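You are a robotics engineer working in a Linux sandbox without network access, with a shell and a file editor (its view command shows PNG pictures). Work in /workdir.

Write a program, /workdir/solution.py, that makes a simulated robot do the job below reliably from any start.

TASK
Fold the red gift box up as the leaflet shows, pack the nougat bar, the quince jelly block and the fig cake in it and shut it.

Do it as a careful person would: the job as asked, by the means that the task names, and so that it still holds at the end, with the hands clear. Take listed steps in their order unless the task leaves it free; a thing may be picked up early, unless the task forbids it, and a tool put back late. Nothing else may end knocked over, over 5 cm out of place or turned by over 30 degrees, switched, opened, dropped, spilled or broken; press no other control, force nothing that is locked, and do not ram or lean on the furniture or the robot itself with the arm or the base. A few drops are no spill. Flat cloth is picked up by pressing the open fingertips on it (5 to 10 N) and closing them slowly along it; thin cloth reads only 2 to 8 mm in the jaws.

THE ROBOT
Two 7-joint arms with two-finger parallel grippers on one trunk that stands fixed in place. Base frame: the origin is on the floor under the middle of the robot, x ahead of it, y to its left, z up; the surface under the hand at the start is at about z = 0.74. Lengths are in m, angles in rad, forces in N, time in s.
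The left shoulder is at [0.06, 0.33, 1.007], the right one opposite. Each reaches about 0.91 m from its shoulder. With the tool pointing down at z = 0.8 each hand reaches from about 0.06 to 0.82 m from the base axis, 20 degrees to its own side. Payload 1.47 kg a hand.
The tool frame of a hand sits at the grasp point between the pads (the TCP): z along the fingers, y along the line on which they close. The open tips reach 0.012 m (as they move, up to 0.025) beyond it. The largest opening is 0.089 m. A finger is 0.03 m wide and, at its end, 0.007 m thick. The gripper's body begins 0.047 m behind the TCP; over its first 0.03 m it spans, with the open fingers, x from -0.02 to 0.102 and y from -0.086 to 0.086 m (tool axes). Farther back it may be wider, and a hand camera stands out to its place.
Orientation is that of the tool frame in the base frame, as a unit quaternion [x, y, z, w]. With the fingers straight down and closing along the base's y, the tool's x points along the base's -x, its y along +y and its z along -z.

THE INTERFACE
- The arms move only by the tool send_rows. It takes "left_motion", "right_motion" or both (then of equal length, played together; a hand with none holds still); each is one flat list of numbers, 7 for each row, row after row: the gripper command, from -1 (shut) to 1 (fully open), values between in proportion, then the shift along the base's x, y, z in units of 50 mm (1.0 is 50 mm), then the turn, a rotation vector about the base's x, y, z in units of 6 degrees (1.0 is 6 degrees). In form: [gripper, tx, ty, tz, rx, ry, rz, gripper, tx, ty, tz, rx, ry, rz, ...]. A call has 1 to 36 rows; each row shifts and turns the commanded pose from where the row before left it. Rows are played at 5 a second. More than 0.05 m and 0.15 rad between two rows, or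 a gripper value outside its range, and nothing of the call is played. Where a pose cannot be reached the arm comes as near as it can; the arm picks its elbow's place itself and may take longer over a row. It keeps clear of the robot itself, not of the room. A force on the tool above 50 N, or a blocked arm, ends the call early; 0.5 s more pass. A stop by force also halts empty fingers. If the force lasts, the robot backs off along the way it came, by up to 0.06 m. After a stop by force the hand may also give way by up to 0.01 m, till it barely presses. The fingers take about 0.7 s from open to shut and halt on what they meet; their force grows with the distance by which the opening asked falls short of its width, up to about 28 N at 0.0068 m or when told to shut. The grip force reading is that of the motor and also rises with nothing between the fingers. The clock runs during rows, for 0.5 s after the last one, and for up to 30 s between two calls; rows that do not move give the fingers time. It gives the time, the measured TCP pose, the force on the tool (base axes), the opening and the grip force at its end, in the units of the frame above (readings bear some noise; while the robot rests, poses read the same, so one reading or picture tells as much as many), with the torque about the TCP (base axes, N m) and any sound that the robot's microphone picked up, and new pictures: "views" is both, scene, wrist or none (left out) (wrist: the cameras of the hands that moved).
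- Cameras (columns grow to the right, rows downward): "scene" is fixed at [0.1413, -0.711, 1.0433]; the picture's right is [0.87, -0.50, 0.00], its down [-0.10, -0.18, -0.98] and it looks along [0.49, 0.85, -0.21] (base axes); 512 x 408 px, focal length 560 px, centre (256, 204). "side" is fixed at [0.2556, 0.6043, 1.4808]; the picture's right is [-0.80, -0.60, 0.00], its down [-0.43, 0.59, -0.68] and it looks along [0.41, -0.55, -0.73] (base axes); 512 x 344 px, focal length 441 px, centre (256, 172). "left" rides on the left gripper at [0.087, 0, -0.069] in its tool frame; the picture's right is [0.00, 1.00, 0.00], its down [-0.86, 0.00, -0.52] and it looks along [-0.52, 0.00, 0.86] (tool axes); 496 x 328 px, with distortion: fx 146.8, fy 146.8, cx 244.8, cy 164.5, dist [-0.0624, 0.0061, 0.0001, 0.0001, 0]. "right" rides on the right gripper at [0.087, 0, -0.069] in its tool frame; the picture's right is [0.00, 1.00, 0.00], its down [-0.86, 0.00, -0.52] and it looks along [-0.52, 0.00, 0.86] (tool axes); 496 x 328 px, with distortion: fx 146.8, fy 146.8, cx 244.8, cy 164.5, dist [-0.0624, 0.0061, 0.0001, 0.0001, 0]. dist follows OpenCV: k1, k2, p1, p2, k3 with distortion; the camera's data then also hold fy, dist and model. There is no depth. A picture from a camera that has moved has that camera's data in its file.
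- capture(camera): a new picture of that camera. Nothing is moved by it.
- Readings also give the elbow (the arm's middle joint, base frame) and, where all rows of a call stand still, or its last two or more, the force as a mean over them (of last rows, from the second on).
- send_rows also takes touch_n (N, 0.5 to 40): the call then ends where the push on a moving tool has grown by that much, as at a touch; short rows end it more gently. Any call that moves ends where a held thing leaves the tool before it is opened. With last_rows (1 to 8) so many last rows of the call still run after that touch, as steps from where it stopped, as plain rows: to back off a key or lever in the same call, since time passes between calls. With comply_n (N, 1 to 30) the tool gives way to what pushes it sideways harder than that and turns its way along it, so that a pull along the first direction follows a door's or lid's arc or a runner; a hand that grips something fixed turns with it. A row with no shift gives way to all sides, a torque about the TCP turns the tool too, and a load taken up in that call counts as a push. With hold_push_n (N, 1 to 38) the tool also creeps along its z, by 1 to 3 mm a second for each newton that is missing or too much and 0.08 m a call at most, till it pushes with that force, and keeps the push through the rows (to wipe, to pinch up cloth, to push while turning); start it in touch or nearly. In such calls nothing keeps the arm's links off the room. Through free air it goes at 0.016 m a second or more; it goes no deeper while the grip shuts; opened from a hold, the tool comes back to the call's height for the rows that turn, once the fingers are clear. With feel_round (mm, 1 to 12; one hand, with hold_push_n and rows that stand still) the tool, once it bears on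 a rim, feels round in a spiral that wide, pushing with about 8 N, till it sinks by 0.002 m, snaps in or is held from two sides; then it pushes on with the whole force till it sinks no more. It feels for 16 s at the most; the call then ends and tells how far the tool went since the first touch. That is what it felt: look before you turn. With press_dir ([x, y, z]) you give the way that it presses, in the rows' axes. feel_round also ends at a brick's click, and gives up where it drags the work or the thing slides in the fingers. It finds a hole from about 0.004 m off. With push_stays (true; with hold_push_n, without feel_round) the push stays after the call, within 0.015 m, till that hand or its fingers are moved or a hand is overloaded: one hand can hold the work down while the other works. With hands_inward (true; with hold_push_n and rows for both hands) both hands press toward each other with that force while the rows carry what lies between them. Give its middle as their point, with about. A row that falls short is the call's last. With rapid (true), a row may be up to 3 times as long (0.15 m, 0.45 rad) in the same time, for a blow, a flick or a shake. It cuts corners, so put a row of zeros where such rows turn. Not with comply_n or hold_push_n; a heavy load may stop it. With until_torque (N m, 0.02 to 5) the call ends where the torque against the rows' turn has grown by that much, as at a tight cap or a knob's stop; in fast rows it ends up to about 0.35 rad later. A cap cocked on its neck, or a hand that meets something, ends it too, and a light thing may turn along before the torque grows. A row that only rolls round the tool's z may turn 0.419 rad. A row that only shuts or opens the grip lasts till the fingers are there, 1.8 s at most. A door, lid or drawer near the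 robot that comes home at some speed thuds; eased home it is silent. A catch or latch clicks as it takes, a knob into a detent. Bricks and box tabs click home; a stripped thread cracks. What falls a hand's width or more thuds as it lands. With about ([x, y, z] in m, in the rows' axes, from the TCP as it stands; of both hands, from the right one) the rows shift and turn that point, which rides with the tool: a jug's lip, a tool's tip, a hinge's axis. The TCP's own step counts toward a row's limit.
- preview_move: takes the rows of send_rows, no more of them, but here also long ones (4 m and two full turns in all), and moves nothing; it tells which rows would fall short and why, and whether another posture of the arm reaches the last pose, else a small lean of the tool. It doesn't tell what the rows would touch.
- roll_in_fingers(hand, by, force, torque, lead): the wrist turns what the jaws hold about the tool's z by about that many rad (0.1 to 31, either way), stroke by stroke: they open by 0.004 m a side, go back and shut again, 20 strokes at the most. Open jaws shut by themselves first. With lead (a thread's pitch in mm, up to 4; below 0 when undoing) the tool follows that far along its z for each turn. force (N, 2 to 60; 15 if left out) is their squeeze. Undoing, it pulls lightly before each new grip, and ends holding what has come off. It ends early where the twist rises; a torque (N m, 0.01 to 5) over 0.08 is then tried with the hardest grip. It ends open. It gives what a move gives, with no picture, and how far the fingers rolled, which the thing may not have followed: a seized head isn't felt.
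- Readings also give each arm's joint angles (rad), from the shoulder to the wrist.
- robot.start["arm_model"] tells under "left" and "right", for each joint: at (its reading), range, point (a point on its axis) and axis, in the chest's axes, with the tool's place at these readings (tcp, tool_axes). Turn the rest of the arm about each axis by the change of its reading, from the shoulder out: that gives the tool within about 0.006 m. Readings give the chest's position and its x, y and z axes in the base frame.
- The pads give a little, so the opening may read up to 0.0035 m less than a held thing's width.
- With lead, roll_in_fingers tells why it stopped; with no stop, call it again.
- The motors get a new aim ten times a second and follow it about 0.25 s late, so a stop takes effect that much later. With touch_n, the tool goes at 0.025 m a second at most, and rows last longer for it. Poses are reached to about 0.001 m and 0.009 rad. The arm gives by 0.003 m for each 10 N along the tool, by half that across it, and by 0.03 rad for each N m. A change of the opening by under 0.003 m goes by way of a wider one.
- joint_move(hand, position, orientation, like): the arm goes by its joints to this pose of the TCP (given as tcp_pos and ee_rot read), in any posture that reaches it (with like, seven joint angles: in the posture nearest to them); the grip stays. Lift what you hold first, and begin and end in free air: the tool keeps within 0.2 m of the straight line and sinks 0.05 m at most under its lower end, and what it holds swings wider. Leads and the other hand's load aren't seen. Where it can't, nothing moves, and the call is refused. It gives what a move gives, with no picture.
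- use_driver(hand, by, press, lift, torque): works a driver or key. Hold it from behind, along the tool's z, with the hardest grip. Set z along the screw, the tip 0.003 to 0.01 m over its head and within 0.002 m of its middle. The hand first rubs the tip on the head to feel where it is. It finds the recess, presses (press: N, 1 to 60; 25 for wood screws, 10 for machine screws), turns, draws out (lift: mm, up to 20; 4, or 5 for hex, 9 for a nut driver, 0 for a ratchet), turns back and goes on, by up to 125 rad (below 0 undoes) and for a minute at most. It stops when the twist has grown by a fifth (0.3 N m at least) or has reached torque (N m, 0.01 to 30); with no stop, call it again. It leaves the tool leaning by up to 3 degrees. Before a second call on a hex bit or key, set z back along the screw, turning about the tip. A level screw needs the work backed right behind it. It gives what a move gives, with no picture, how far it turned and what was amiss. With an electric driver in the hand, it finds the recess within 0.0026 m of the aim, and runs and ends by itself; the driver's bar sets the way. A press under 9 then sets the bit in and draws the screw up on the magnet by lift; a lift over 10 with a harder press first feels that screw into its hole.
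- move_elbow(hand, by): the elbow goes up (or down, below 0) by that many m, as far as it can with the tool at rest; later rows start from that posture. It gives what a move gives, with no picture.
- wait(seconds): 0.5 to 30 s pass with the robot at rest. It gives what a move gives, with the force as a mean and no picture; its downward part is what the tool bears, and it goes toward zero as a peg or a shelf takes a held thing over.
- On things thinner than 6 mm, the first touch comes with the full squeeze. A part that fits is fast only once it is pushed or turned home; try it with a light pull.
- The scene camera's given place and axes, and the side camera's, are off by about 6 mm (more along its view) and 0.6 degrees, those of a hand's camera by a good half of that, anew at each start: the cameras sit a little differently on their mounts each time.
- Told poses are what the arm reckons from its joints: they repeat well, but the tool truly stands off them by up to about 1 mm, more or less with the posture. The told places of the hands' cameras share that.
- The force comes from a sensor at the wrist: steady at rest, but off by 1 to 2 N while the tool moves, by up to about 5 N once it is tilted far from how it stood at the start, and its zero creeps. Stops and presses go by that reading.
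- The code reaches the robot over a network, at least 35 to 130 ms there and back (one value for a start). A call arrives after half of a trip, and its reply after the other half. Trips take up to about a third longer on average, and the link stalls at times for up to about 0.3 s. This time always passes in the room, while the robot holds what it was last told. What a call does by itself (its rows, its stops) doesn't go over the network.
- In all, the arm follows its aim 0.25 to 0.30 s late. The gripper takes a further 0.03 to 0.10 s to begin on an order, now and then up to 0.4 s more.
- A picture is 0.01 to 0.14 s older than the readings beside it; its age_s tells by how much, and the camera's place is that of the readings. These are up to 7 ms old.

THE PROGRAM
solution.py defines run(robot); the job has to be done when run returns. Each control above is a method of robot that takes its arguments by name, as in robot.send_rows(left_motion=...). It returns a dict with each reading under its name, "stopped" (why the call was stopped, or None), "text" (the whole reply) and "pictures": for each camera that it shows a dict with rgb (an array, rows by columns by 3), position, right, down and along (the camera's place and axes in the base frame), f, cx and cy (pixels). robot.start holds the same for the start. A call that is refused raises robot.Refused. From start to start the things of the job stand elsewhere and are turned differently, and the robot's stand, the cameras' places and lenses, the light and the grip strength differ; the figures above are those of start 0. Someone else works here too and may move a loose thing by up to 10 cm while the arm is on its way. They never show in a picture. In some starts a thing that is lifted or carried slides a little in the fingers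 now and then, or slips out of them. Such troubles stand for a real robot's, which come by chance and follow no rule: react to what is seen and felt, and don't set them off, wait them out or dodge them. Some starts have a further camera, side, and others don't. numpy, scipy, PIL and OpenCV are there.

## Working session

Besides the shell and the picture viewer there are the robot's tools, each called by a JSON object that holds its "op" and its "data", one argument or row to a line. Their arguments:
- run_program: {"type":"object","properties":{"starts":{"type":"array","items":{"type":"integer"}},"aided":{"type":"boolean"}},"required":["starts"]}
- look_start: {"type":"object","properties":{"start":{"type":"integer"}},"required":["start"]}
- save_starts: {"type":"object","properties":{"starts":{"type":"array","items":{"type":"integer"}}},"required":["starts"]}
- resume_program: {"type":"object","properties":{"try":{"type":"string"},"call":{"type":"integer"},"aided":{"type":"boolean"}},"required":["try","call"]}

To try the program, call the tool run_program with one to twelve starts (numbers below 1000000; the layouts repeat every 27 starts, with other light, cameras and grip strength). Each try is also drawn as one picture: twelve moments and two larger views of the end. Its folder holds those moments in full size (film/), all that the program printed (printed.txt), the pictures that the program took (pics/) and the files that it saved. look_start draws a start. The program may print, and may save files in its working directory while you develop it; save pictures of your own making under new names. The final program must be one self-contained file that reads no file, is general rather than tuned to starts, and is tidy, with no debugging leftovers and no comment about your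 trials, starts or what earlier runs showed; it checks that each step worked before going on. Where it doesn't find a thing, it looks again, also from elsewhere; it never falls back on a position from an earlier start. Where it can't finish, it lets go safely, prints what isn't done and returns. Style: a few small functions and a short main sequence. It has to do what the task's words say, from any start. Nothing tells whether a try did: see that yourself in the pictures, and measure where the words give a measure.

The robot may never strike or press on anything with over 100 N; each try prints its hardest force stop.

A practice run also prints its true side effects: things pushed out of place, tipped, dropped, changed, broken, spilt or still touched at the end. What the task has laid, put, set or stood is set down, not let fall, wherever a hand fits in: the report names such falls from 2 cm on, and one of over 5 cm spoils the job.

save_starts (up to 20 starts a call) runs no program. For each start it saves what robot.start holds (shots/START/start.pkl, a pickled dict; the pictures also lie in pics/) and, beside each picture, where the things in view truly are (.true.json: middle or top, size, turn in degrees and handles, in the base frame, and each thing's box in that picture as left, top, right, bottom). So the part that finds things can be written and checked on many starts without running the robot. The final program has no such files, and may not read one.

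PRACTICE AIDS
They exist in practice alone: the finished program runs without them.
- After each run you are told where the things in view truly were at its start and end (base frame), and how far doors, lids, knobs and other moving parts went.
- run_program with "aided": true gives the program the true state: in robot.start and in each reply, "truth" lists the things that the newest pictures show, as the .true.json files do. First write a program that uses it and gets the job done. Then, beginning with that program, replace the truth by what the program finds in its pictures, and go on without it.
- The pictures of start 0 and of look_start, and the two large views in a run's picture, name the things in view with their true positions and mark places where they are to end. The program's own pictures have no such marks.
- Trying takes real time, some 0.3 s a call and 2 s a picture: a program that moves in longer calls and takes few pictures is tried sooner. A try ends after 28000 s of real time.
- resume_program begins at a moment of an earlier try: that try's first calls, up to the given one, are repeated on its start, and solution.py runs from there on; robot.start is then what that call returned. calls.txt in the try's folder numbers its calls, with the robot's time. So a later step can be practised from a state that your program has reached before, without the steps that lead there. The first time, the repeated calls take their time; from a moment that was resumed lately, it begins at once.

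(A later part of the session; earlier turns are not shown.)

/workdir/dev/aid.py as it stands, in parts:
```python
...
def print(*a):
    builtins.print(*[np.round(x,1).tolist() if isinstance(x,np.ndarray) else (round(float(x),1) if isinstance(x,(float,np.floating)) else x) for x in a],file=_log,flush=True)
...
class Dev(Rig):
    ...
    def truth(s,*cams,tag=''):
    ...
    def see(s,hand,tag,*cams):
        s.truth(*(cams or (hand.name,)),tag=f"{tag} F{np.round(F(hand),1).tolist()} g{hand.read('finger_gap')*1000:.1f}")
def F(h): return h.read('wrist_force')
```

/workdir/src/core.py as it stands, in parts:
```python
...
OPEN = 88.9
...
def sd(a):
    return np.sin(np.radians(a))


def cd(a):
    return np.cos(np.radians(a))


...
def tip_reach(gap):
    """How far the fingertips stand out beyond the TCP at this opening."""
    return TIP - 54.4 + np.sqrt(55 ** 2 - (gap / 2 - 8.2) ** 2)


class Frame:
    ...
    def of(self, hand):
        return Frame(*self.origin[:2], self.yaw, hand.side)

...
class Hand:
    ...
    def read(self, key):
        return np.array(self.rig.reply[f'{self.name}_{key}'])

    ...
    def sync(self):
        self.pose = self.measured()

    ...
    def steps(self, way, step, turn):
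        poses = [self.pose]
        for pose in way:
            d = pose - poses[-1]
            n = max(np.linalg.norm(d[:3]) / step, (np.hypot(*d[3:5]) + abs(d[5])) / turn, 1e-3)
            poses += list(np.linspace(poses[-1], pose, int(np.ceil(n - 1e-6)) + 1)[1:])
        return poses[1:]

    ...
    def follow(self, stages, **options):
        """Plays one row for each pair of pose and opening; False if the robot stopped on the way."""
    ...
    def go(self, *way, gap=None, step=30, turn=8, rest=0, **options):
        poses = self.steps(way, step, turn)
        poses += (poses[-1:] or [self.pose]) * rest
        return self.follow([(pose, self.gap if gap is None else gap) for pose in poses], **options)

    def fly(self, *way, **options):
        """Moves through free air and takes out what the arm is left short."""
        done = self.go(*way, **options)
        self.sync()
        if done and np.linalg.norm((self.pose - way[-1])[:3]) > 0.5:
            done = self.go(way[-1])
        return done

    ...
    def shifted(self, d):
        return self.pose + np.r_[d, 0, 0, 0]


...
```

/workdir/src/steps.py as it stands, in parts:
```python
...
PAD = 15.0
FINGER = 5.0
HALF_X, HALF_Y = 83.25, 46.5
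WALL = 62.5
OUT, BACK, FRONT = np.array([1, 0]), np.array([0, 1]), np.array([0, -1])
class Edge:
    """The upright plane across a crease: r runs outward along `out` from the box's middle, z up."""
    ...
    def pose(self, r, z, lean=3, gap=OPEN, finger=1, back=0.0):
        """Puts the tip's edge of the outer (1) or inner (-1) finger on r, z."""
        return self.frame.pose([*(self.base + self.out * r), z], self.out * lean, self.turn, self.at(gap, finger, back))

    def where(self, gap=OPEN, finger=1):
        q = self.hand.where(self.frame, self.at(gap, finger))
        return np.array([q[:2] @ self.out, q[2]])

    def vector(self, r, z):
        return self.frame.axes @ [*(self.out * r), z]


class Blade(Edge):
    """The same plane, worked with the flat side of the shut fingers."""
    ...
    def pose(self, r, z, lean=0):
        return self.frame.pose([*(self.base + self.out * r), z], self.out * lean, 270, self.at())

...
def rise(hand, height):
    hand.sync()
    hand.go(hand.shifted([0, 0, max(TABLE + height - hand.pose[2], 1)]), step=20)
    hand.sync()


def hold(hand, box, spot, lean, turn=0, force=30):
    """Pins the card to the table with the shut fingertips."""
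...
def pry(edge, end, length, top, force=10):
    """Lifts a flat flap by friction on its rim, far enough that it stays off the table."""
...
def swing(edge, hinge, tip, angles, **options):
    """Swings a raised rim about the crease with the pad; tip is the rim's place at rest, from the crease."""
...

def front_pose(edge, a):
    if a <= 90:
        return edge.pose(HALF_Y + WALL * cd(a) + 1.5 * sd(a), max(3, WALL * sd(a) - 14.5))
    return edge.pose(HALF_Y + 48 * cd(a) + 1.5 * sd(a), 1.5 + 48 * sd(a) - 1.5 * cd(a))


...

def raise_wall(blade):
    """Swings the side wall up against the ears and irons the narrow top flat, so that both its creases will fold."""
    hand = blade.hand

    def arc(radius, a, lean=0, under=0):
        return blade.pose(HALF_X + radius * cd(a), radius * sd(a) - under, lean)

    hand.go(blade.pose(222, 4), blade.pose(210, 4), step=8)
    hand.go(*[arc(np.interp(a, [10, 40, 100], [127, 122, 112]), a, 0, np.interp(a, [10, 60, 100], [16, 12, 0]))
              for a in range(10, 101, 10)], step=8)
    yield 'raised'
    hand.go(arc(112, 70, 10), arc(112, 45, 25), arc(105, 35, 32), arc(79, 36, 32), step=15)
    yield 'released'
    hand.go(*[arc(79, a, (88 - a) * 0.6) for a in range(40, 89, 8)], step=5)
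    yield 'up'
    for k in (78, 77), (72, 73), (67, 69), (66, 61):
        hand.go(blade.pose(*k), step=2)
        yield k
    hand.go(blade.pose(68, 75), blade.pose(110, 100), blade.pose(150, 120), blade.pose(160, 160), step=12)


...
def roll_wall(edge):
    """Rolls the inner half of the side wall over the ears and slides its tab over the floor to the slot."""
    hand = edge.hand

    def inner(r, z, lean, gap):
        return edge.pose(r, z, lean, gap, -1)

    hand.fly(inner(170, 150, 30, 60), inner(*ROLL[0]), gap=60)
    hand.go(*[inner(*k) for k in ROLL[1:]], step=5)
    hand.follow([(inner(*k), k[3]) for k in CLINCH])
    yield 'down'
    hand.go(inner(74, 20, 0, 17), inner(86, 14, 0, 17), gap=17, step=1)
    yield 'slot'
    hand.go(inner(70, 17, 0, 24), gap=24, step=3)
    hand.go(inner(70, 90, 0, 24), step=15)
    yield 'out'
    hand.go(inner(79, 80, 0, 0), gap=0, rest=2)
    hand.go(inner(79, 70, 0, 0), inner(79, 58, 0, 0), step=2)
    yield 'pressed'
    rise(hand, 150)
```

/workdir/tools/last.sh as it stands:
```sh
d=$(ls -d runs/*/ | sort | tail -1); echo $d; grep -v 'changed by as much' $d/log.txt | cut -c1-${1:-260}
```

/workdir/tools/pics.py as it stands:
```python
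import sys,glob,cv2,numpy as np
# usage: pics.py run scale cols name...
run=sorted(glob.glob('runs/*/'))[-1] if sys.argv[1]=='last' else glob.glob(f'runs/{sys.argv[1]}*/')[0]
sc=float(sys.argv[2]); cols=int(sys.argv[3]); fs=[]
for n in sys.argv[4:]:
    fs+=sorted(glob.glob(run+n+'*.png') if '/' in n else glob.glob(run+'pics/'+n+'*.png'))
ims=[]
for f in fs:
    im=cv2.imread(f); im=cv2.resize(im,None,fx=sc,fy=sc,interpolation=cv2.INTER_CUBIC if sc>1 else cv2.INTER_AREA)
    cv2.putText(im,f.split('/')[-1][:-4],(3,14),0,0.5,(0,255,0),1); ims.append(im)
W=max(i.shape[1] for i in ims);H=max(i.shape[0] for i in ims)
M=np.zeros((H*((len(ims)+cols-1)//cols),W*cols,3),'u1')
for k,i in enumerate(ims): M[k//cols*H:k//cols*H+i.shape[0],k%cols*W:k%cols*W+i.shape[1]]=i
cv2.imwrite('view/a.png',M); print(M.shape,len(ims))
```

View /workdir/start0/pics/000_scene.png

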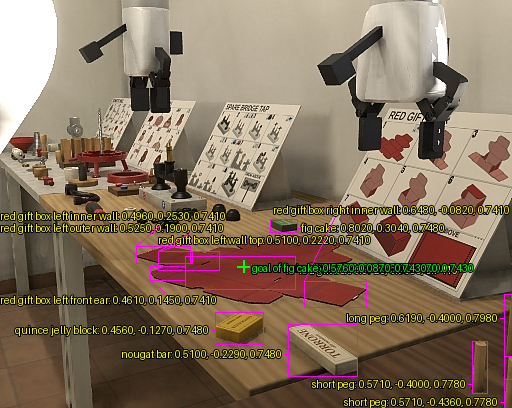

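```bash
cd /workdir; cat dev/model.py; cat runs/021_start9/solution.py; cat runs/021_start9/log.txt | cut -c1-220; cat tools/cam.py
```

```text
import numpy as np, cv2
from scipy.spatial.transform import Rotation as Rot
from scipy.spatial import ConvexHull, cKDTree
def sd(a): return np.sin(np.radians(a))
def cd(a): return np.cos(np.radians(a))
def sym(h): return h+[(-x,y) for x,y in h[::-1]]
def mir(p,sx,sy=1): return [(sx*x,sy*y) for x,y in p]
EAR=[(80,49.5),(119,49.5),(122,53),(122,91),(97,106),(80,106.5)]
WING=[(72,112),(80,113),(97,120),(110,130),(126,149),(126,171.5),(72,192.5)]
# name: parent, hinge point, outward direction, outline
PANELS={'base':(None,None,None,sym([(83.25,-46.5),(83.25,46.5)])),
 'front':('base',(0,-46.5),(0,-1),sym([(80,-46.5),(80,-108.7)])),
 'back':('base',(0,46.5),(0,1),sym([(80,46.5),(80,109.4)])),
 'lid':('back',(0,109.4),(0,1),sym([(72,109.4),(72,199)])),
 'tuck':('lid',(0,199),(0,1),sym([(67.5,199),(67.5,237),(65,246),(58.5,252.5),(49.5,255)]))}
for s,n in ((1,'r'),(-1,'l')):
    PANELS[n+'fe']=('front',(80*s,0),(s,0),mir(EAR,s,-1))
    PANELS[n+'be']=('back',(80*s,0),(s,0),mir(EAR,s))
    PANELS[n+'wing']=('lid',(72*s,0),(s,0),mir(WING,s))
    PANELS[n+'out']=('base',(83.25*s,0),(s,0),mir([(83.25,-47),(146.3,-47),(146.3,47),(83.25,47)],s))
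    PANELS[n+'top']=(n+'out',(146.3*s,0),(s,0),mir([(146.3,-43.5),(153.1,-43.5),(153.1,43.5),(146.3,43.5)],s))
    PANELS[n+'in']=(n+'top',(153.1*s,0),(s,0),mir([(153.1,-43.3),(213,-40.5),(213,40.5),(153.1,43.3)],s))
def fk(ang):
    T={}
    for n,(par,h,d,_) in PANELS.items():
        if par is None: T[n]=(np.eye(3),np.zeros(3)); continue
        R=Rot.from_rotvec(np.array([d[1],-d[0],0.])*np.radians(ang.get(n,0))).as_matrix(); c=np.array([*h,1.5])
        Rp,tp=T[par]; T[n]=(Rp@R,Rp@(c-R@c)+tp)
    return T
def bx(x,y,z): return [(a,b,c) for a in x for b in y for c in z]
def pieces(gap=0):
    g=gap/2; a=np.arccos((g-8.2)/55); dz=55*np.sin(a)-54.4; out=[]
    for s in (1,-1):
        f=lambda P:[(x,s*(g+y),z+dz) for x,y,z in P]
        out.append(('pad',f(bx((-15,15),(0,6.5),(-18,24.5)))))
        out.append(('fback',f(bx((-11,11),(0,12),(-18,4)))))
        out.append(('froot',f([(x,y,z) for x in (-16,16) for y,z in [(0,-18),(16,-16),(34,-33),(33,-43),(5,-30)]])))
        m=(g+27+35)/2+22
        out.append(('knuckle',[(x,s*y,z) for x in (-8,8) for y,z in [(g+27,-30+dz),(g+36,-36+dz),(m+6,-55+dz/2),(m,-85),(35,-91)]]))
    out.append(('body',bx((-20,20),(-53,53),(-47,))+bx((-24,24),(-53,53),(-110,))+bx((-38,38),(-48,48),(-145,))))
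    out.append(('bbox',bx((-47,-22),(-15,15),(-120,-82))))
    out.append(('cam',bx((78,112),(-14,14),(-98,-64))))
    out.append(('strut',bx((22,30),(-5,5),(-130,-120))+bx((85,90),(-5,5),(-95,-85))))
    out.append(('wrist',[(42*cd(t),42*sd(t),z) for t in range(0,360,30) for z in (-145,-290)]))
    return [(n,np.array(p,float)) for n,p in out]
_c={}
def samples(gap):
    if gap not in _c:
        P=[];N=[]
        for n,p in pieces(gap):
            for t in ConvexHull(p).simplices:
                a,b,c=p[t]; k=int(max(np.linalg.norm(a-b),np.linalg.norm(a-c),np.linalg.norm(b-c))/(2 if n in('pad','fback') else 4))+1
                q=[a+(b-a)*i/k+(c-a)*j/k for i in range(k+1) for j in range(k+1-i)]; P+=q; N+=[n]*len(q)
        P,i=np.unique(np.round(P,0),axis=0,return_index=True); _c[gap]=(P,np.array(N)[i])
    return _c[gap]
def lean(az,tilt,cam):
    z=-np.array([sd(tilt)*cd(az),sd(tilt)*sd(az),cd(tilt)])
    R0=Rot.from_matrix([[cd(cam),sd(cam),0],[sd(cam),-cd(cam),0],[0,0,-1]])
    return Rot.from_rotvec(np.radians(tilt)*np.array([-sd(az),cd(az),0]))*R0
def hand(tip,R,gap=0,at=(0,0,24.5)): return (np.array(tip,float)-R.apply(at),R,gap)
def polydist(Q,poly):
    poly=np.array(poly,float); a=poly; e=np.roll(poly,-1,0)-a
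    d=Q[:,None]-a; t=np.clip((d*e).sum(-1)/(e*e).sum(-1),0,1)
    D=np.linalg.norm(d-t[...,None]*e,axis=-1).min(1)
    cr=e[:,0]*d[...,1]-e[:,1]*d[...,0]
    return np.where((cr>=0).all(1)|(cr<=0).all(1),0,D)
def clear(h,ang,lim=12):
    P,N=samples(h[2]); W=h[1].apply(P)+h[0]; out={}
    for n,(R,t) in fk(ang).items():
        Q=(W-t)@R; m=np.abs(Q[:,2]-1.5)<lim+2
        if m.any():
            D=np.hypot(polydist(Q[m,:2],PANELS[n][3]),np.maximum(np.abs(Q[m,2]-1.5)-1.5,0))
            for part in set(N[m][D<lim]): out[n+'/'+part]=round(D[N[m]==part].min())
    for part in set(N[W[:,2]<lim]): out['table/'+part]=round(W[N==part,2].min())
    return out
def between(a,b):
    A=a[1].apply(samples(a[2])[0])+a[0]; B=b[1].apply(samples(b[2])[0])+b[0]
    d,i=cKDTree(A).query(B); k=d.argmin(); return round(d[k]),str(samples(a[2])[1][i[k]]),str(samples(b[2])[1][k])
def sweep(name,states,lim=10):
    best={}; hh=(999,)
    for ang,hs in states:
        for i,h in enumerate(hs):
            for k,v in clear(h,ang,lim).items(): best[f'{i}:{k}']=min(v,best.get(f'{i}:{k}',99))
        if len(hs)==2: hh=min(hh,between(*hs))
    print(name,'| hands',hh,'|',' '.join(f'{k}={v}' for k,v in sorted(best.items()) if not k.endswith(('table/pad','base/pad'))))
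import sys; sys.path.insert(0,'/workdir/dev')
from aid import *
from steps import *
def run(robot):
    r=Dev(robot); w=r.left; h=w.other
    w.pose[5]=450; w.sync()
    box=r.truth('scene','side')
    rise(h,220); print(hold(h,box,(36,-4),(8,0),270),F(h)); box=r.truth('scene','side')
    for face in(1,-1):
        for _ in tuck_in(w,box,(80,face*46.5),face,6,40): print(F(w),F(h),w.read('finger_gap')*1000); r.truth('left','scene')
        box=r.truth('left','scene')
    rise(w,150)
    e=Edge(w,box,OUT,-5)
    print(pry(e,216,66,58),w.read('joint angles')); r.truth('left','scene')
    rise(w,70)
    for tag in roll_wall(e):
        print(tag,F(w),F(h),w.read('finger_gap')*1000,w.read('grasp_force'),w.read('joint angles')); r.truth('left','scene')
    r.truth('left','scene','side')
[2]  box [0.486, 0.08, 0.741] -84.0 t0 | back=79 front=80 lid=8 rfe=-1 rtop=1 tuck=17
True [-2.0, -0.9, 29.6]
[12]  box [0.487, 0.081, 0.741] -84.0 t0 | back=75 front=80 lfe=-1 lid=7 rfe=-1 rtop=1 tuck=17
[-0.5, 1.3, -0.9] [-1.1, -0.7, 29.4] 10.5
[18]  box [0.487, 0.081, 0.741] -84.0 t0 | back=83 front=80 lbe=165 lfe=-1 lid=5 rfe=-1 rtop=1? tuck=17?
[23]  box [0.487, 0.081, 0.741] -84.0 t0 | back=79 front=80 lbe=94? lfe=-1? lid=6 lwing=-1 rfe=-1 rtop=1 tuck=17?
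  STOP 27 stopped in row 6 (left hand): the held thing left the tool; the commanded pose is now the measured o [0.8, -0.1, 0.4] [-0.6, -0.5, 28.8]
[0.8, -0.1, 0.4] [-0.6, -0.5, 28.8] 12.3
[29]  box [0.487, 0.081, 0.741] -85.0 t0 | back=79 front=81 lbe=94 lfe=160 lid=6 lwing=-1? rfe=-1 rtop=1 tuck=17?
  STOP 30 stopped in row 1 (left hand): the held thing left the tool; the commanded pose is now the measured o [0.5, 0.1, 0.1] [-0.8, -0.8, 29.2]
[34]  box [0.487, 0.081, 0.741] -85.0 t0 | back=79 front=75 lbe=94? lfe=95? lid=6 lwing=-1? rfe=-1 rtop=1 tuck=17?
True [0.3, 0.1, -0.2, 2.5, 0.1, 0.5, -3.0]
[47]  box [0.488, 0.081, 0.741] -85.0 t0 | back=79 front=75 lbe=94 lfe=95 lid=6 lin=24 lwing=-1? rfe=-1 rtop=1 tuck=17?
scooped [0.2, 0.4, -0.5] [-1.3, -1.1, 29.5] 0.0 19.7 [-1.5, 1.0, 1.5, 2.4, -0.7, 0.7, -2.5]
[53]  box [0.488, 0.081, 0.741] -85.0 t0 | back=79 front=75 lbe=94 lfe=95 lid=6? lin=44 lout=42 ltop=9 lwing=-1 rfe=-1 rtop=1? tuck=17?
up [0.0, 0.1, 0.0] [-0.6, -1.0, 28.9] 60.0 0.3 [-1.3, 1.0, 1.5, 2.4, -0.8, 0.7, -2.4]
[57]  box [0.488, 0.081, 0.741] -85.0 t0 | back=79 front=75 lbe=94 lfe=95 lid=6? lin=40 lout=88 ltop=8 lwing=-1 rfe=-1 rtop=1? tuck=17?
level [0.2, -0.8, 1.3] [0.1, -0.7, 27.5] 60.0 0.5 [-1.2, 0.9, 1.4, 2.4, -0.8, 0.6, -2.3]
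[60]  box [0.488, 0.081, 0.741] -85.0 t0 | back=79 front=75 lbe=101 lfe=98 lid=6 lin=81 lout=92 ltop=15 lwing=-1 rfe=-1 rtop=1? tuck=17?
down [0.1, -1.8, 0.9] [-1.0, -1.0, 30.3] 36.3 1.1 [-1.0, 0.7, 1.3, 2.3, -0.9, 0.7, -2.1]
[63]  box [0.488, 0.081, 0.741] -85.0 t0 | back=79 front=75 lbe=89 lfe=90 lid=6? lin=130 lout=89 ltop=11 lwing=-1 rfe=-1 rtop=1? tuck=17?
near [-0.6, -3.8, 2.6] [-1.0, -0.6, 29.4] 17.7 5.9 [-0.8, 0.7, 1.2, 2.3, -0.9, 0.8, -2.1]
[66]  box [0.488, 0.081, 0.741] -85.0 t0 | back=79 front=75 lbe=90 lfe=90 lid=6? lin=127 lout=90 ltop=40 lwing=-1 rfe=-1 rtop=1? tuck=17?
home [-0.2, -3.9, 2.4] [-0.9, -0.5, 28.9] 10.5 11.0 [-0.8, 0.7, 1.2, 2.3, -0.9, 0.8, -2.0]
[69]  box [0.488, 0.081, 0.741] -85.0 t0 | back=79 front=75 lbe=90 lfe=90 lid=6? lin=123 lout=90 ltop=55 lwing=-1 rfe=-1 rtop=1? tuck=17?
pinched [0.4, -4.0, 0.2] [-0.6, -0.7, 29.4] 9.3 17.3 [-0.8, 0.7, 1.2, 2.3, -0.9, 0.8, -2.0]
[72]  box [0.488, 0.081, 0.741] -85.0 t0 | back=79 front=75 lbe=90 lfe=90 lid=6? lin=121 lout=90 ltop=59 lwing=-1 rfe=-1 rtop=1? tuck=17?
[77]  box [0.488, 0.081, 0.741] -85.0 t0 | back=79 front=75 lbe=90? lfe=90? lid=6 lin=70 lout=90? ltop=28 lwing=-1 rfe=-1 rtop=1 tuck=14
import json,numpy as np,cv2
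def load(path):
    c=json.load(open(path+'.json')); c['rgb']=cv2.imread(path+'.png')[...,::-1].copy(); return c
def project(c,P):
    d=np.asarray(P,float)-np.array(c['position'])
    z=d@np.array(c['along']); x=d@np.array(c['right'])/z; y=d@np.array(c['down'])/z
    if c.get('dist') is not None:
        k1,k2,p1,p2,k3=c['dist']; r2=x*x+y*y; g=1+k1*r2+k2*r2*r2+k3*r2**3
        x,y=x*g+2*p1*x*y+p2*(r2+2*x*x),y*g+p1*(r2+2*y*y)+2*p2*x*y
    return np.stack([c['f']*x+c['cx'],c.get('fy',c['f'])*y+c['cy']],-1),z
def rect(c,cx,cy,yaw,z=0.743,x0=-.24,x1=.24,y0=-.14,y1=.28,s=2500):
    xs=np.arange(x0,x1,1/s); ys=np.arange(y1,y0,-1/s); X,Y=np.meshgrid(xs,ys)
    a=np.radians(yaw)
    P=np.stack([cx+X*np.cos(a)-Y*np.sin(a),cy+X*np.sin(a)+Y*np.cos(a),X*0+z],-1)
    uv,zz=project(c,P); uv[zz<0]=-10
    return cv2.remap(c['rgb'],uv[...,0].astype('f4'),uv[...,1].astype('f4'),cv2.INTER_CUBIC)
```

```bash
cd /workdir; python - <<'E'
import re
s=open('src/steps.py').read()
a=s.index("def front_pose"); b=s.index("def raise_wall")
new='''def wall_pose(edge, a, gap=OPEN):
    """The outer fingertip on the outside of a long wall that stands at the angle a."""
    if a <= 90:
        return edge.pose(HALF_Y + WALL * cd(a) + 1.5 * sd(a), max(3, WALL * sd(a) - 14.5), gap=gap)
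    return edge.pose(HALF_Y + 48 * cd(a) + 1.5 * sd(a), 1.5 + 48 * sd(a) - 1.5 * cd(a), gap=gap)


def overfold(edge, gap):
    """Presses a long wall far past upright and keeps it there, so that it springs back to upright."""
    hand = edge.hand
    hand.go(*[wall_pose(edge, a, gap) for a in range(138, 163, 6)], step=2)
    yield 'over'
    hand.rig.robot.wait(seconds=20)
    yield 'held'


def fold_front(edge):
    hand = edge.hand
    hand.fly(edge.pose(112, 3))
    hand.go(*[wall_pose(edge, a) for a in np.linspace(20, 132, 14)], step=10)
    yield from overfold(edge, OPEN)
    hand.go(*[wall_pose(edge, a) for a in np.linspace(150, 76, 9)], step=10)
    hand.go(hand.shifted(edge.vector(10, 0)))
    rise(hand, 200)


def fold_back(edge, tuck=15):
    hand = edge.hand
    tip = np.array([152.5 + 56 * cd(tuck) + 1.5 * sd(tuck), 1.5 + 56 * sd(tuck) - 1.5 * cd(tuck)])
    hand.fly(edge.pose(262, 200), edge.pose(262, 3))
    swing(edge, HALF_Y, tip, np.linspace(np.degrees(np.arctan2(tip[1], tip[0])), 136, 26))
    yield 'swung'
    start = edge.where()
    hand.follow([(edge.pose(*start, gap=gap), gap) for gap in np.linspace(OPEN, 0, 10)])
    hand.go(wall_pose(edge, 132, 0), step=10)
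    yield 'slid'
    yield from overfold(edge, 0)
    hand.go(wall_pose(edge, 132, 0), edge.pose(*start, gap=0), step=10)
    hand.go(*[edge.pose(HALF_Y + 180 * cd(a), 180 * sd(a), gap=0) for a in range(130, 59, -10)], step=15)
    rise(hand, 280)


EAR = [(-4, 14.5, 37), (6, 14.5, 37), (12, 8.5, 31), (16, 5.5, 28), (20, 4.5, 23), (23, 3, 19), (25, 3, 15.5), (25, 3, 12)]


def tuck_in(hand, box, hinge, face, height, lean=60, dwell=12):
    """Folds a side flap of a standing panel inward with one finger, then pinches it flat against the panel."""
    frame, (x, y), wide, radius = box.of(hand), hinge, EAR[0][2], 24

    def sweep(a, extra=0.0):
        u, n = np.array([cd(a), -face * sd(a)]), np.array([sd(a), face * cd(a)])
        q = np.array([x, y]) + radius * u + (1.5 + extra) * n
        back = FINGER * np.interp(a, [60, 90], [1, 0])
        return frame.pose([*q, height], (lean, 0), 90, (PAD, -face * (wide / 2 + back), tip_reach(wide)))

    def straddle(depth, outside, gap):
        return frame.pose([x - depth, y + face * outside, height], (lean, 0), 90, (PAD, face * gap / 2, tip_reach(gap)))

    start = sweep(0, 25)
    away = np.r_[frame.axes @ [70, 0, 30], 0, 0, 0]
    stages = [(straddle(*k), k[2]) for k in EAR]
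    done = (hand.fly(start + away + [0, 0, 80, 0, 0, 0], start + away, start, gap=wide)
            and hand.go(*map(sweep, range(0, 71, 10)), stages[0][0], stages[1][0], step=5)
            and hand.follow(stages[1:]))
    yield
    hand.rig.robot.wait(seconds=dwell)
    hand.follow([(straddle(depth, 3, gap), gap) for depth, _, gap in EAR[:1:-1]])
    hand.go(straddle(-25, 3, hand.gap), step=6)
    hand.go(hand.pose + away)
    return done


'''
s=s[:a]+new+s[b:]
old=s[s.index("    hand.go(inner(74, 20, 0, 17)"):s.index("    yield 'slot'")]
s=s.replace(old,'''    hand.follow([(inner(68, 24, 2, 17.5), 17.5), (inner(71, 24, 0, 14.5), 14.5), (inner(73, 24, 0, 11.5), 11.5), (inner(74, 24, 0, 8), 8)])
    yield 'pinched'
    hand.go(inner(73, 22, 0, 17), gap=17, rest=1)
    hand.go(inner(75, 14, 0, 17), inner(86, 14, 0, 17), step=1)
''')
open('src/steps.py','w').write(s)
E
cat > solution.py <<'E'
import sys; sys.path.insert(0,'/workdir/dev')
from aid import *
from steps import *
def run(robot):
    r=Dev(robot); box=r.truth('left','right')
    w=r.left; h=w.other
    for a in r.hands: a.go(np.r_[450,-a.side*220,1000,0,0,180])
    print(hold(h,box,(10,30),(38,0)),F(h)); box=r.truth('left')
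    e=Edge(w,box,BACK,20); print(pry(e,255,56,52),F(h)); box=r.truth('left','scene'); rise(w,120)
    e=Edge(w,box,FRONT,32); print(pry(e,108.7,62,50,11),F(h)); box=r.truth('left','scene')
    for tag in fold_front(Edge(w,box,FRONT,35)): r.see(w,tag,'scene')
    box=r.truth('left','scene')
    rise(h,130); print(hold(h,box,(122,0),(47,0)),F(h)); box=r.truth('left','scene')
    for tag in fold_back(Edge(w,box,BACK,10)): r.see(w,tag,'scene','side')
    r.truth('scene','side','left')
E
```

```text
(no output)
```

{"op": "run_program", "data": {
  "starts": [9],
  "aided": true
}}

```text
start 9: the program ran to its end; ended at 161 s after 79 calls; force stops 0; side effects: gift box right side is still touched; picture: runs/033_start9/film.png
truly, at the start (base frame, m): red gift box middle [0.486, 0.082, 0.741], turned -84.0 degrees; nougat bar middle [0.393, -0.123, 0.748], turned 56.0 degrees; red gift box inside top [0.49, 0.082, 0.743], turned -84.0 degrees; quince jelly block middle [0.729, -0.168, 0.748], turned -45.0 degrees; fig cake middle [0.667, 0.328, 0.748], turned -143.0 degrees; cross head middle [0.525, 0.445, 0.753], turned 135.0 degrees; red gift box left inner wall middle [0.466, 0.265, 0.741], turned to -0.0 degrees (shut 90.0, open 0.0); red gift box left wall top middle [0.469, 0.231, 0.741], turned to -0.0 degrees (shut 90.0, open 0.0); red gift box left back ear middle [0.551, 0.19, 0.741], turned to 0.0 degrees (shut 90.0, open 0.0); red gift box left outer wall middle [0.473, 0.196, 0.741], turned to -0.0 degrees (shut 90.0, open 0.0); red gift box left lid wing middle [0.628, 0.193, 0.741], turned to 0.0 degrees (shut 90.0, open 0.0); cross head middle [0.605, 0.51, 0.753], turned 110.0 degrees; bell cover middle [0.695, 0.44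, 0.752], turned 90.0 degrees; finial nut middle [0.5, 0.53, 0.756], turned 90.0 degrees; red gift box right front ear middle [0.421, -0.026, 0.741], turned to -0.0 degrees (shut 90.0, open 0.0); red gift box left front ear middle [0.399, 0.173, 0.741], turned to -0.0 degrees (shut 90.0, open 0.0)
truly, at the end (base frame, m): red gift box middle [0.489, 0.082, 0.741], turned -85.0 degrees; nougat bar middle [0.393, -0.123, 0.748], turned 56.0 degrees; red gift box inside top [0.493, 0.082, 0.743], turned -85.0 degrees; quince jelly block middle [0.729, -0.168, 0.748], turned -45.0 degrees; fig cake middle [0.667, 0.328, 0.748], turned -143.0 degrees; red gift box right wall top middle [0.501, -0.068, 0.741], turned to 1.5 degrees (shut 90.0, open 0.0); red gift box right outer wall middle [0.499, -0.033, 0.741], turned to -0.1 degrees (shut 90.0, open 0.0); red gift box right inner wall middle [0.504, -0.102, 0.742], turned to -0.0 degrees (shut 90.0, open 0.0); red gift box right back ear middle [0.559, -0.013, 0.767], turned to 0.1 degrees (shut 90.0, open 0.0); red gift box right front ear middle [0.436, -0.023, 0.768], turned to -11.1 degrees (shut 90.0, open 0.0); red gift box right lid wing middle [0.539, -0.01, 0.819], turned to -1.0 degrees (shut 90.0, open 0.0); red gift box back wall middle [0.552, 0.087, 0.769], turned to 58.6 degrees (shut 90.0, open 0.0); red gift box front wall middle [0.431, 0.077, 0.77], turned to 68.2 degrees (shut 90.0, open 0.0); red gift box lid middle [0.53, 0.085, 0.819], turned to 89.9 degrees (shut 90.0, open 0.0); red gift box tuck flap middle [0.474, 0.08, 0.863], turned to -16.4 degrees (shut 90.0, open 0.0); red gift box left lid wing middle [0.523, 0.179, 0.819], turned to -1.0 degrees (shut 90.0, open 0.0)
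truly, parts that move: red gift box left inner wall turns from 90 (shut) to 0 (open) degrees: -0 at the start, -0 to -0 on the way, -0 at the end; red gift box left wall top turns from 90 (shut) to 0 (open) degrees: -0 at the start, -0 to -0 on the way, -0 at the end; red gift box left back ear turns from 90 (shut) to 0 (open) degrees: 0 at the start, 0 to 0.1 on the way, 0.1 at the end; red gift box left outer wall turns from 90 (shut) to 0 (open) degrees: -0 at the start, -0 to 0.2 on the way, 0 at the end; red gift box left lid wing turns from 90 (shut) to 0 (open) degrees: 0 at the start, -13.9 to 0 on the way, -1 at the end; red gift box right front ear turns from 90 (shut) to 0 (open) degrees: -0 at the start, -31 to -0 on the way, -11.1 at the end; red gift box left front ear turns from 90 (shut) to 0 (open) degrees: -0 at the start, -32.4 to -0 on the way, -11.6 at the end; red gift box front wall turns from 90 (shut) to 0 (open) degrees: 0 at the start, 0 to 148.1 on the way, 68.2 at the end
```

```bash
cd /workdir; sh tools/last.sh; tail -3 runs/033*/calls.txt
```

```text
runs/033_start9/
   [2]  box=(486, 82, 741, -84, 0)
True [-1.8, 0.4, 28.4]
   [10]  box=(487, 83, 741, -84, 0)
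True [-3.2, -1.0, 30.5]
   [23]  tuck=15 box=(486, 83, 741, -83, 0)
True [0.1, 0.8, 29.0]
   [36]  front=21 box=(489, 83, 741, -84, 0)
   [41] over F[-15.1, 6.1, 24.2] g89.1 front=145 lfe=-20 rfe=-19 box=(490, 83, 741, -84, 0)
   [42] held F[-15.1, 6.1, 24.2] g89.1 front=148 lfe=-32 rfe=-31 box=(491, 82, 741, -85, 0)
   [47]  front=143 lfe=-21 rfe=-21
True [-1.8, 0.5, 29.6]
   [55]  front=88 lfe=-15 rfe=-14 rtop=1 box=(488, 81, 741, -85, 0)
   [61] swung F[0.4, -0.3, 0.6] g88.8 back=128 lid=13 rtop=2 tuck=21 box=(488, 82, 741, -85, 0)
  STOP 63 stopped in row 12 (left hand): the held thing left the tool; the commanded pose is now the measured  [-1.1, -1.0, 1.0] [0.9, 1.2, 27.1]
   [66] slid F[-7.0, 0.3, 15.2] g0.0 back=38 front=96 lid=140 lwing=-5 rwing=-5 tuck=-23 box=(489, 82, 741, -85, 0)
   [69] over F[-5.4, 1.1, 12.1] g0.0 back=66 front=50 lid=142 lwing=-13 rfe=-8 rwing=-13 tuck=-37
   [71] held F[-5.4, 1.1, 12.1] g0.0 back=68 front=46 lwing=-14 rfe=-7 rwing=-14 tuck=-39
   [77]  back=59 front=68 lfe=-12 lid=90 lwing=-1 rfe=-11 rwing=-1 tuck=-16
77 160.4 s capture
78 160.5 s capture
79 160.5 s capture
```

```bash
cd /workdir; ls runs/033*/pics | grep png | tr '\n' ' '; python tools/pics.py last 1 3 0{41,42,45,46,47,48}; cat runs/033*/calls.txt | sed -n 38,52p
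```

```text
000_left.png 000_right.png 000_scene.png 000_side.png 001_left.png 002_right.png 012_left.png 027_left.png 028_scene.png 043_left.png 044_scene.png 050_scene.png 053_scene.png 058_left.png 059_scene.png 067_left.png 068_scene.png 074_scene.png 075_side.png 080_scene.png 081_side.png 083_scene.png 084_side.png 087_scene.png 088_side.png 093_scene.png 094_side.png 095_left.png 38 57.3 s send_rows
39 60.6 s send_rows
40 64.2 s send_rows
41 64.2 s capture
42 84.8 s wait
43 84.8 s capture
44 87.6 s send_rows
45 88.4 s send_rows
46 91.4 s send_rows
47 91.4 s capture
48 91.5 s capture
49 93.2 s send_rows
50 95.4 s send_rows
51 96.2 s send_rows
52 98.1 s send_rowsTraceback (most recent call last):
  File "/workdir/tools/pics.py", line 11, in <module>
    W=max(i.shape[1] for i in ims);H=max(i.shape[0] for i in ims)
ValueError: max() iterable argument is empty
```

View /workdir/view/a.png

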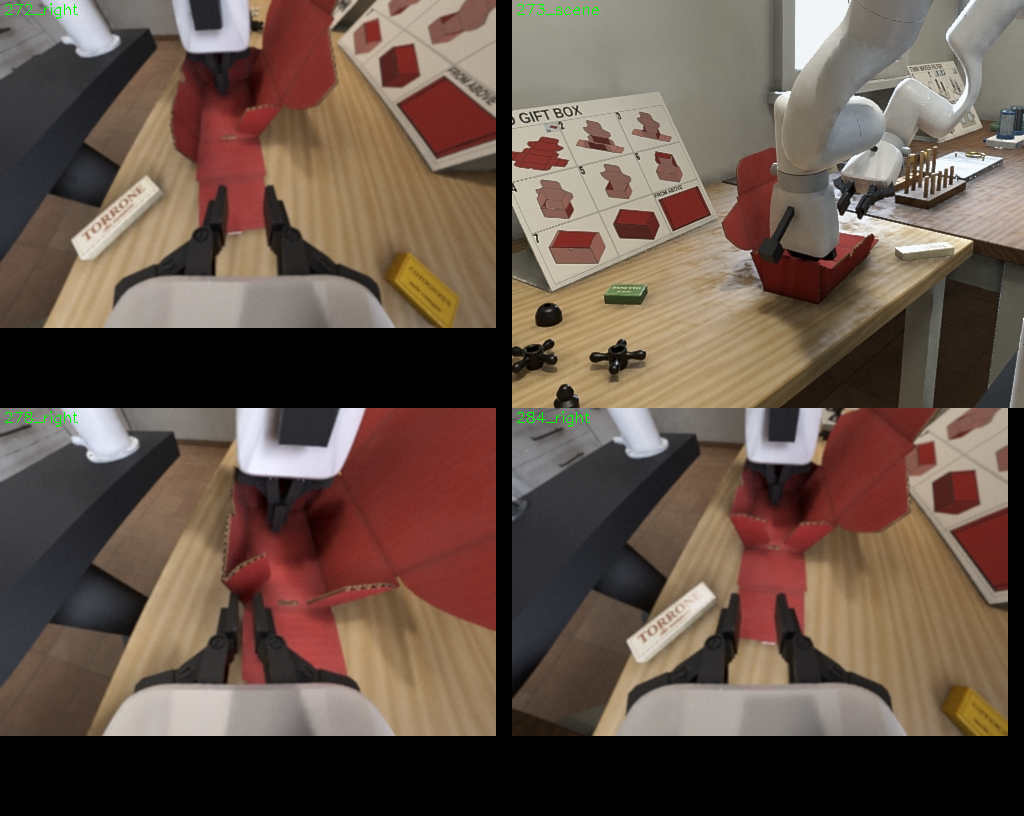

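```bash
cd /workdir; python tools/pics.py last 0.9 3 053 058 059 067 074 080
```

```text
(734, 1383, 3) 6
```

View /workdir/view/a.png

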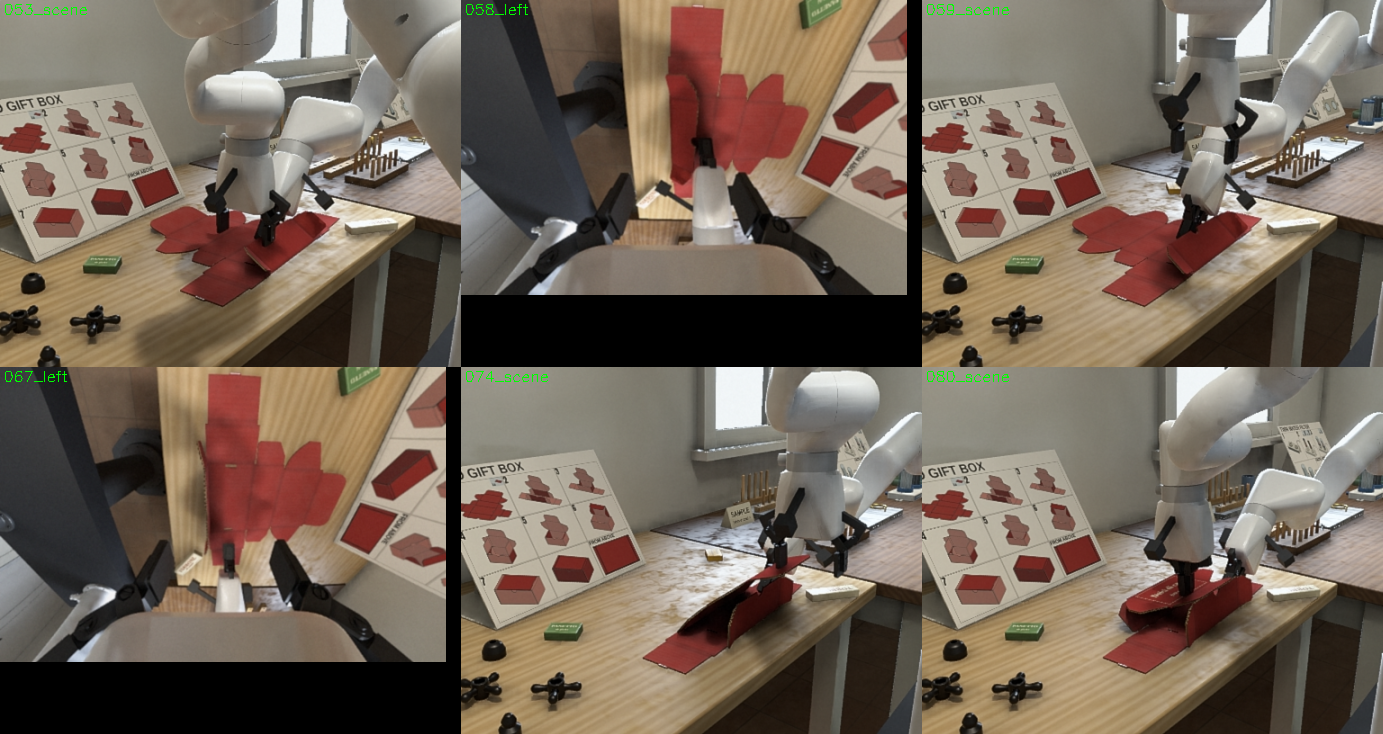

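```bash
cd /workdir; python - <<'E'
s=open('src/steps.py').read()
a=s.index("def wall_pose"); b=s.index("EAR = ")
new='''def wall_pose(edge, a, lean=3, gap=OPEN):
    """The outer fingertip on the outside of a long wall that stands at the angle a."""
    if a <= 90:
        return edge.pose(HALF_Y + WALL * cd(a) + 1.5 * sd(a), max(3, WALL * sd(a) - 14.5), lean, gap)
    return edge.pose(HALF_Y + 48 * cd(a) + 1.5 * sd(a), 1.5 + 48 * sd(a) - 1.5 * cd(a), lean, gap)


def overfold(edge, lean, gap, most=154):
    """Presses a long wall far past upright and keeps it there, so that it springs back to upright."""
    hand = edge.hand
    hand.go(*[wall_pose(edge, a, lean, gap) for a in np.linspace(136, most, 4)], step=2)
    yield 'over'
    hand.rig.robot.wait(seconds=20)
    yield 'held'


def fold_front(edge):
    hand = edge.hand
    hand.fly(edge.pose(112, 3))
    hand.go(*[wall_pose(edge, a) for a in np.linspace(20, 132, 14)], step=10)
    yield from overfold(edge, 3, OPEN)
    hand.go(*[wall_pose(edge, a) for a in np.linspace(140, 76, 8)], step=10)
    hand.go(hand.shifted(edge.vector(10, 0)))
    rise(hand, 200)


def fold_back(edge, tuck=15):
    hand = edge.hand
    tip = np.array([152.5 + 56 * cd(tuck) + 1.5 * sd(tuck), 1.5 + 56 * sd(tuck) - 1.5 * cd(tuck)])
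    hand.fly(edge.pose(262, 200), edge.pose(262, 3))
    swing(edge, HALF_Y, tip, np.linspace(np.degrees(np.arctan2(tip[1], tip[0])), 134, 26))
    yield 'swung'
    start = edge.where()
    hand.go(edge.pose(*start, 35))
    hand.follow([(edge.pose(*start, 35, gap), gap) for gap in np.linspace(OPEN, 0, 10)])
    yield 'shut'
    hand.go(wall_pose(edge, 130, 30, 0), step=10)
    yield 'slid'
    yield from overfold(edge, 30, 0, 152)
    hand.go(wall_pose(edge, 130, 30, 0), edge.pose(*start, 35, 0), step=10)
    hand.go(*[edge.pose(HALF_Y + 185 * cd(a), 185 * sd(a), np.interp(a, [70, 135], [10, 35]), 0) for a in range(130, 59, -10)], step=15)
    rise(hand, 280)


'''
open('src/steps.py','w').write(s[:a]+new+s[b:])
E
cat > solution.py <<'E'
import sys; sys.path.insert(0,'/workdir/dev')
from aid import *
from steps import *
def run(robot):
    r=Dev(robot); w=r.left; h=w.other
    w.pose[5]=450; w.sync(); h.pose[5]=186; h.sync()
    box=r.truth('left','scene')
    for tag in fold_front(Edge(w,box,FRONT,35)): r.see(w,tag,'scene')
    box=r.truth('left','scene')
    rise(h,130); print(hold(h,box,(122,0),(47,0)),F(h)); box=r.truth('left','scene')
    for tag in fold_back(Edge(w,box,BACK,10)): r.see(w,tag,'scene','side')
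    r.truth('scene','side','left')
E
sed -n 33,38p runs/033*/calls.txt
```

```text
33 52.2 s send_rows
34 54.6 s send_rows
35 54.7 s capture
36 54.7 s capture
37 56.5 s send_rows
38 57.3 s send_rows
```

{"op": "resume_program", "data": {
  "try": "033_start9",
  "call": 36,
  "aided": true
}}

```text
start 9: the program ran to its end; ended at 159 s after 47 calls; force stops 0; side effects: gift box right side is still touched; picture: runs/034_start9/film.png
truly, at the start (base frame, m): red gift box middle [0.486, 0.082, 0.741], turned -84.0 degrees; nougat bar middle [0.393, -0.123, 0.748], turned 56.0 degrees; red gift box inside top [0.49, 0.082, 0.743], turned -84.0 degrees; quince jelly block middle [0.729, -0.168, 0.748], turned -45.0 degrees; fig cake middle [0.667, 0.328, 0.748], turned -143.0 degrees; cross head middle [0.525, 0.445, 0.753], turned 135.0 degrees; red gift box left inner wall middle [0.466, 0.265, 0.741], turned to -0.0 degrees (shut 90.0, open 0.0); red gift box left wall top middle [0.469, 0.231, 0.741], turned to -0.0 degrees (shut 90.0, open 0.0); red gift box left back ear middle [0.551, 0.19, 0.741], turned to 0.0 degrees (shut 90.0, open 0.0); red gift box left outer wall middle [0.473, 0.196, 0.741], turned to -0.0 degrees (shut 90.0, open 0.0); red gift box left lid wing middle [0.628, 0.193, 0.741], turned to 0.0 degrees (shut 90.0, open 0.0); cross head middle [0.605, 0.51, 0.753], turned 110.0 degrees; bell cover middle [0.695, 0.44, 0.752], turned 90.0 degrees; finial nut middle [0.5, 0.53, 0.756], turned 90.0 degrees; red gift box right front ear middle [0.421, -0.026, 0.741], turned to -0.0 degrees (shut 90.0, open 0.0); red gift box left front ear middle [0.399, 0.173, 0.741], turned to -0.0 degrees (shut 90.0,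 open 0.0)
truly, at the end (base frame, m): red gift box middle [0.487, 0.082, 0.741], turned -84.0 degrees; nougat bar middle [0.393, -0.123, 0.748], turned 56.0 degrees; red gift box inside top [0.491, 0.082, 0.743], turned -84.0 degrees; quince jelly block middle [0.729, -0.168, 0.748], turned -45.0 degrees; fig cake middle [0.667, 0.328, 0.748], turned -143.0 degrees; red gift box right wall top middle [0.501, -0.067, 0.741], turned to 1.5 degrees (shut 90.0, open 0.0); red gift box right outer wall middle [0.498, -0.033, 0.741], turned to -0.1 degrees (shut 90.0, open 0.0); red gift box right inner wall middle [0.505, -0.101, 0.742], turned to -0.0 degrees (shut 90.0, open 0.0); red gift box right back ear middle [0.547, -0.013, 0.771], turned to -6.8 degrees (shut 90.0, open 0.0); red gift box right front ear middle [0.446, -0.023, 0.771], turned to 0.9 degrees (shut 90.0, open 0.0); red gift box right lid wing middle [0.542, -0.008, 0.848], turned to 0.0 degrees (shut 90.0, open 0.0); red gift box back wall middle [0.535, 0.086, 0.773], turned to 86.5 degrees (shut 90.0, open 0.0); red gift box front wall middle [0.436, 0.077, 0.772], turned to 81.1 degrees (shut 90.0, open 0.0); red gift box tuck flap middle [0.517, 0.085, 0.919], turned to 17.2 degrees (shut 90.0, open 0.0); red gift box lid middle [0.533, 0.086, 0.849], turned to 9.3 degrees (shut 90.0, open 0.0); red gift box left lid wing middle [0.524, 0.18, 0.848], turned to -0.0 degrees (shut 90.0, open 0.0)
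truly, parts that move: red gift box left inner wall turns from 90 (shut) to 0 (open) degrees: -0 at the start, -0 to -0 on the way, -0 at the end; red gift box left wall top turns from 90 (shut) to 0 (open) degrees: -0 at the start, -0 to -0 on the way, -0 at the end; red gift box left back ear turns from 90 (shut) to 0 (open) degrees: 0 at the start, -18.1 to 0.1 on the way, -18.1 at the end; red gift box left outer wall turns from 90 (shut) to 0 (open) degrees: -0 at the start, -0 to 0.1 on the way, 0 at the end; red gift box left lid wing turns from 90 (shut) to 0 (open) degrees: 0 at the start, 0 to 0 on the way, -0 at the end; red gift box right front ear turns from 90 (shut) to 0 (open) degrees: -0 at the start, -14.9 to 1 on the way, 0.9 at the end; red gift box left front ear turns from 90 (shut) to 0 (open) degrees: -0 at the start, -14.9 to 1 on the way, 1 at the end; red gift box front wall turns from 90 (shut) to 0 (open) degrees: 0 at the start, 0 to 142.1 on the way, 81.1 at the end
```

```bash
cd /workdir; sh tools/last.sh; tail -1 runs/034*/calls.txt
```

```text
runs/034_start9/
   [2]  front=21 box=(489, 83, 741, -84, 0)
   [7] over F[-17.0, 6.3, 22.4] g89.1 front=138 lfe=-7 rfe=-7
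   [8] held F[-17.0, 6.3, 22.4] g89.1 front=142 lfe=-15 rfe=-15 box=(490, 83, 741, -84, 0)
   [13]  front=141 lfe=-13 rfe=-13
True [0.6, 1.7, 28.5]
   [21]  front=84 lfe=1 rfe=1 rtop=1 box=(488, 82, 741, -85, 0)
   [27] swung F[0.7, -0.2, 0.6] g88.8 back=122 lid=18 tuck=21 box=(487, 82, 741, -85, 0)
   [31] shut F[-0.2, -0.5, 0.2] g0.0 back=125 lid=15 tuck=19
   [34] slid F[0.4, -0.4, 1.5] g0.0 back=130 lid=9
   [37] over F[3.5, 1.0, 11.1] g0.0 back=142 lbe=-9 rbe=-10
   [39] held F[3.5, 1.0, 11.1] g0.0 back=144 front=81 lbe=-18 lid=7 rbe=-18 rtop=2 box=(487, 82, 741, -84, 0)
   [45]  back=86 lid=9 rbe=-7 tuck=17
83 159.4 s capture
```

```bash
cd /workdir
cat > solution.py <<'E'
import sys; sys.path.insert(0,'/workdir/dev')
from aid import *
from steps import *
def side(r,w,box):
    for face in(1,-1):
        for _ in tuck_in(w,box,(80,face*46.5),face,40): r.see(w,'pinch')
        box=r.truth(w.name,'scene')
    rise(w,150)
    b=Blade(w,box,OUT,-22)
    print(pry(b,215,66,52)); r.truth(w.name)
    for tag in raise_wall(b): r.see(w,tag)
    box=r.truth(w.name,'scene')
    for tag in roll_wall(Edge(w,box,OUT,-12)): r.see(w,tag)
    return r.truth(w.name,'scene','side')
def run(robot):
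    r=Dev(robot); w=r.left; h=w.other
    w.pose[5]=450; w.sync(); h.pose[5]=186; h.sync()
    box=r.truth('scene','side')
    w.go(box.of(w).pose([170,40,260],(10,0),270)); w.go(box.of(w).pose([200,-30,200],(20,0),90))
    rise(h,150); h.go(box.of(h).pose([140,-60,200],(10,0),0),box.of(h).pose([140,-60,200],(10,0),315))
    print(hold(h,box,(30,-8),(6,-7),315),F(h)); box=r.truth('scene','side')
    box=side(r,w,box)
E
```

```text
(no output)
```

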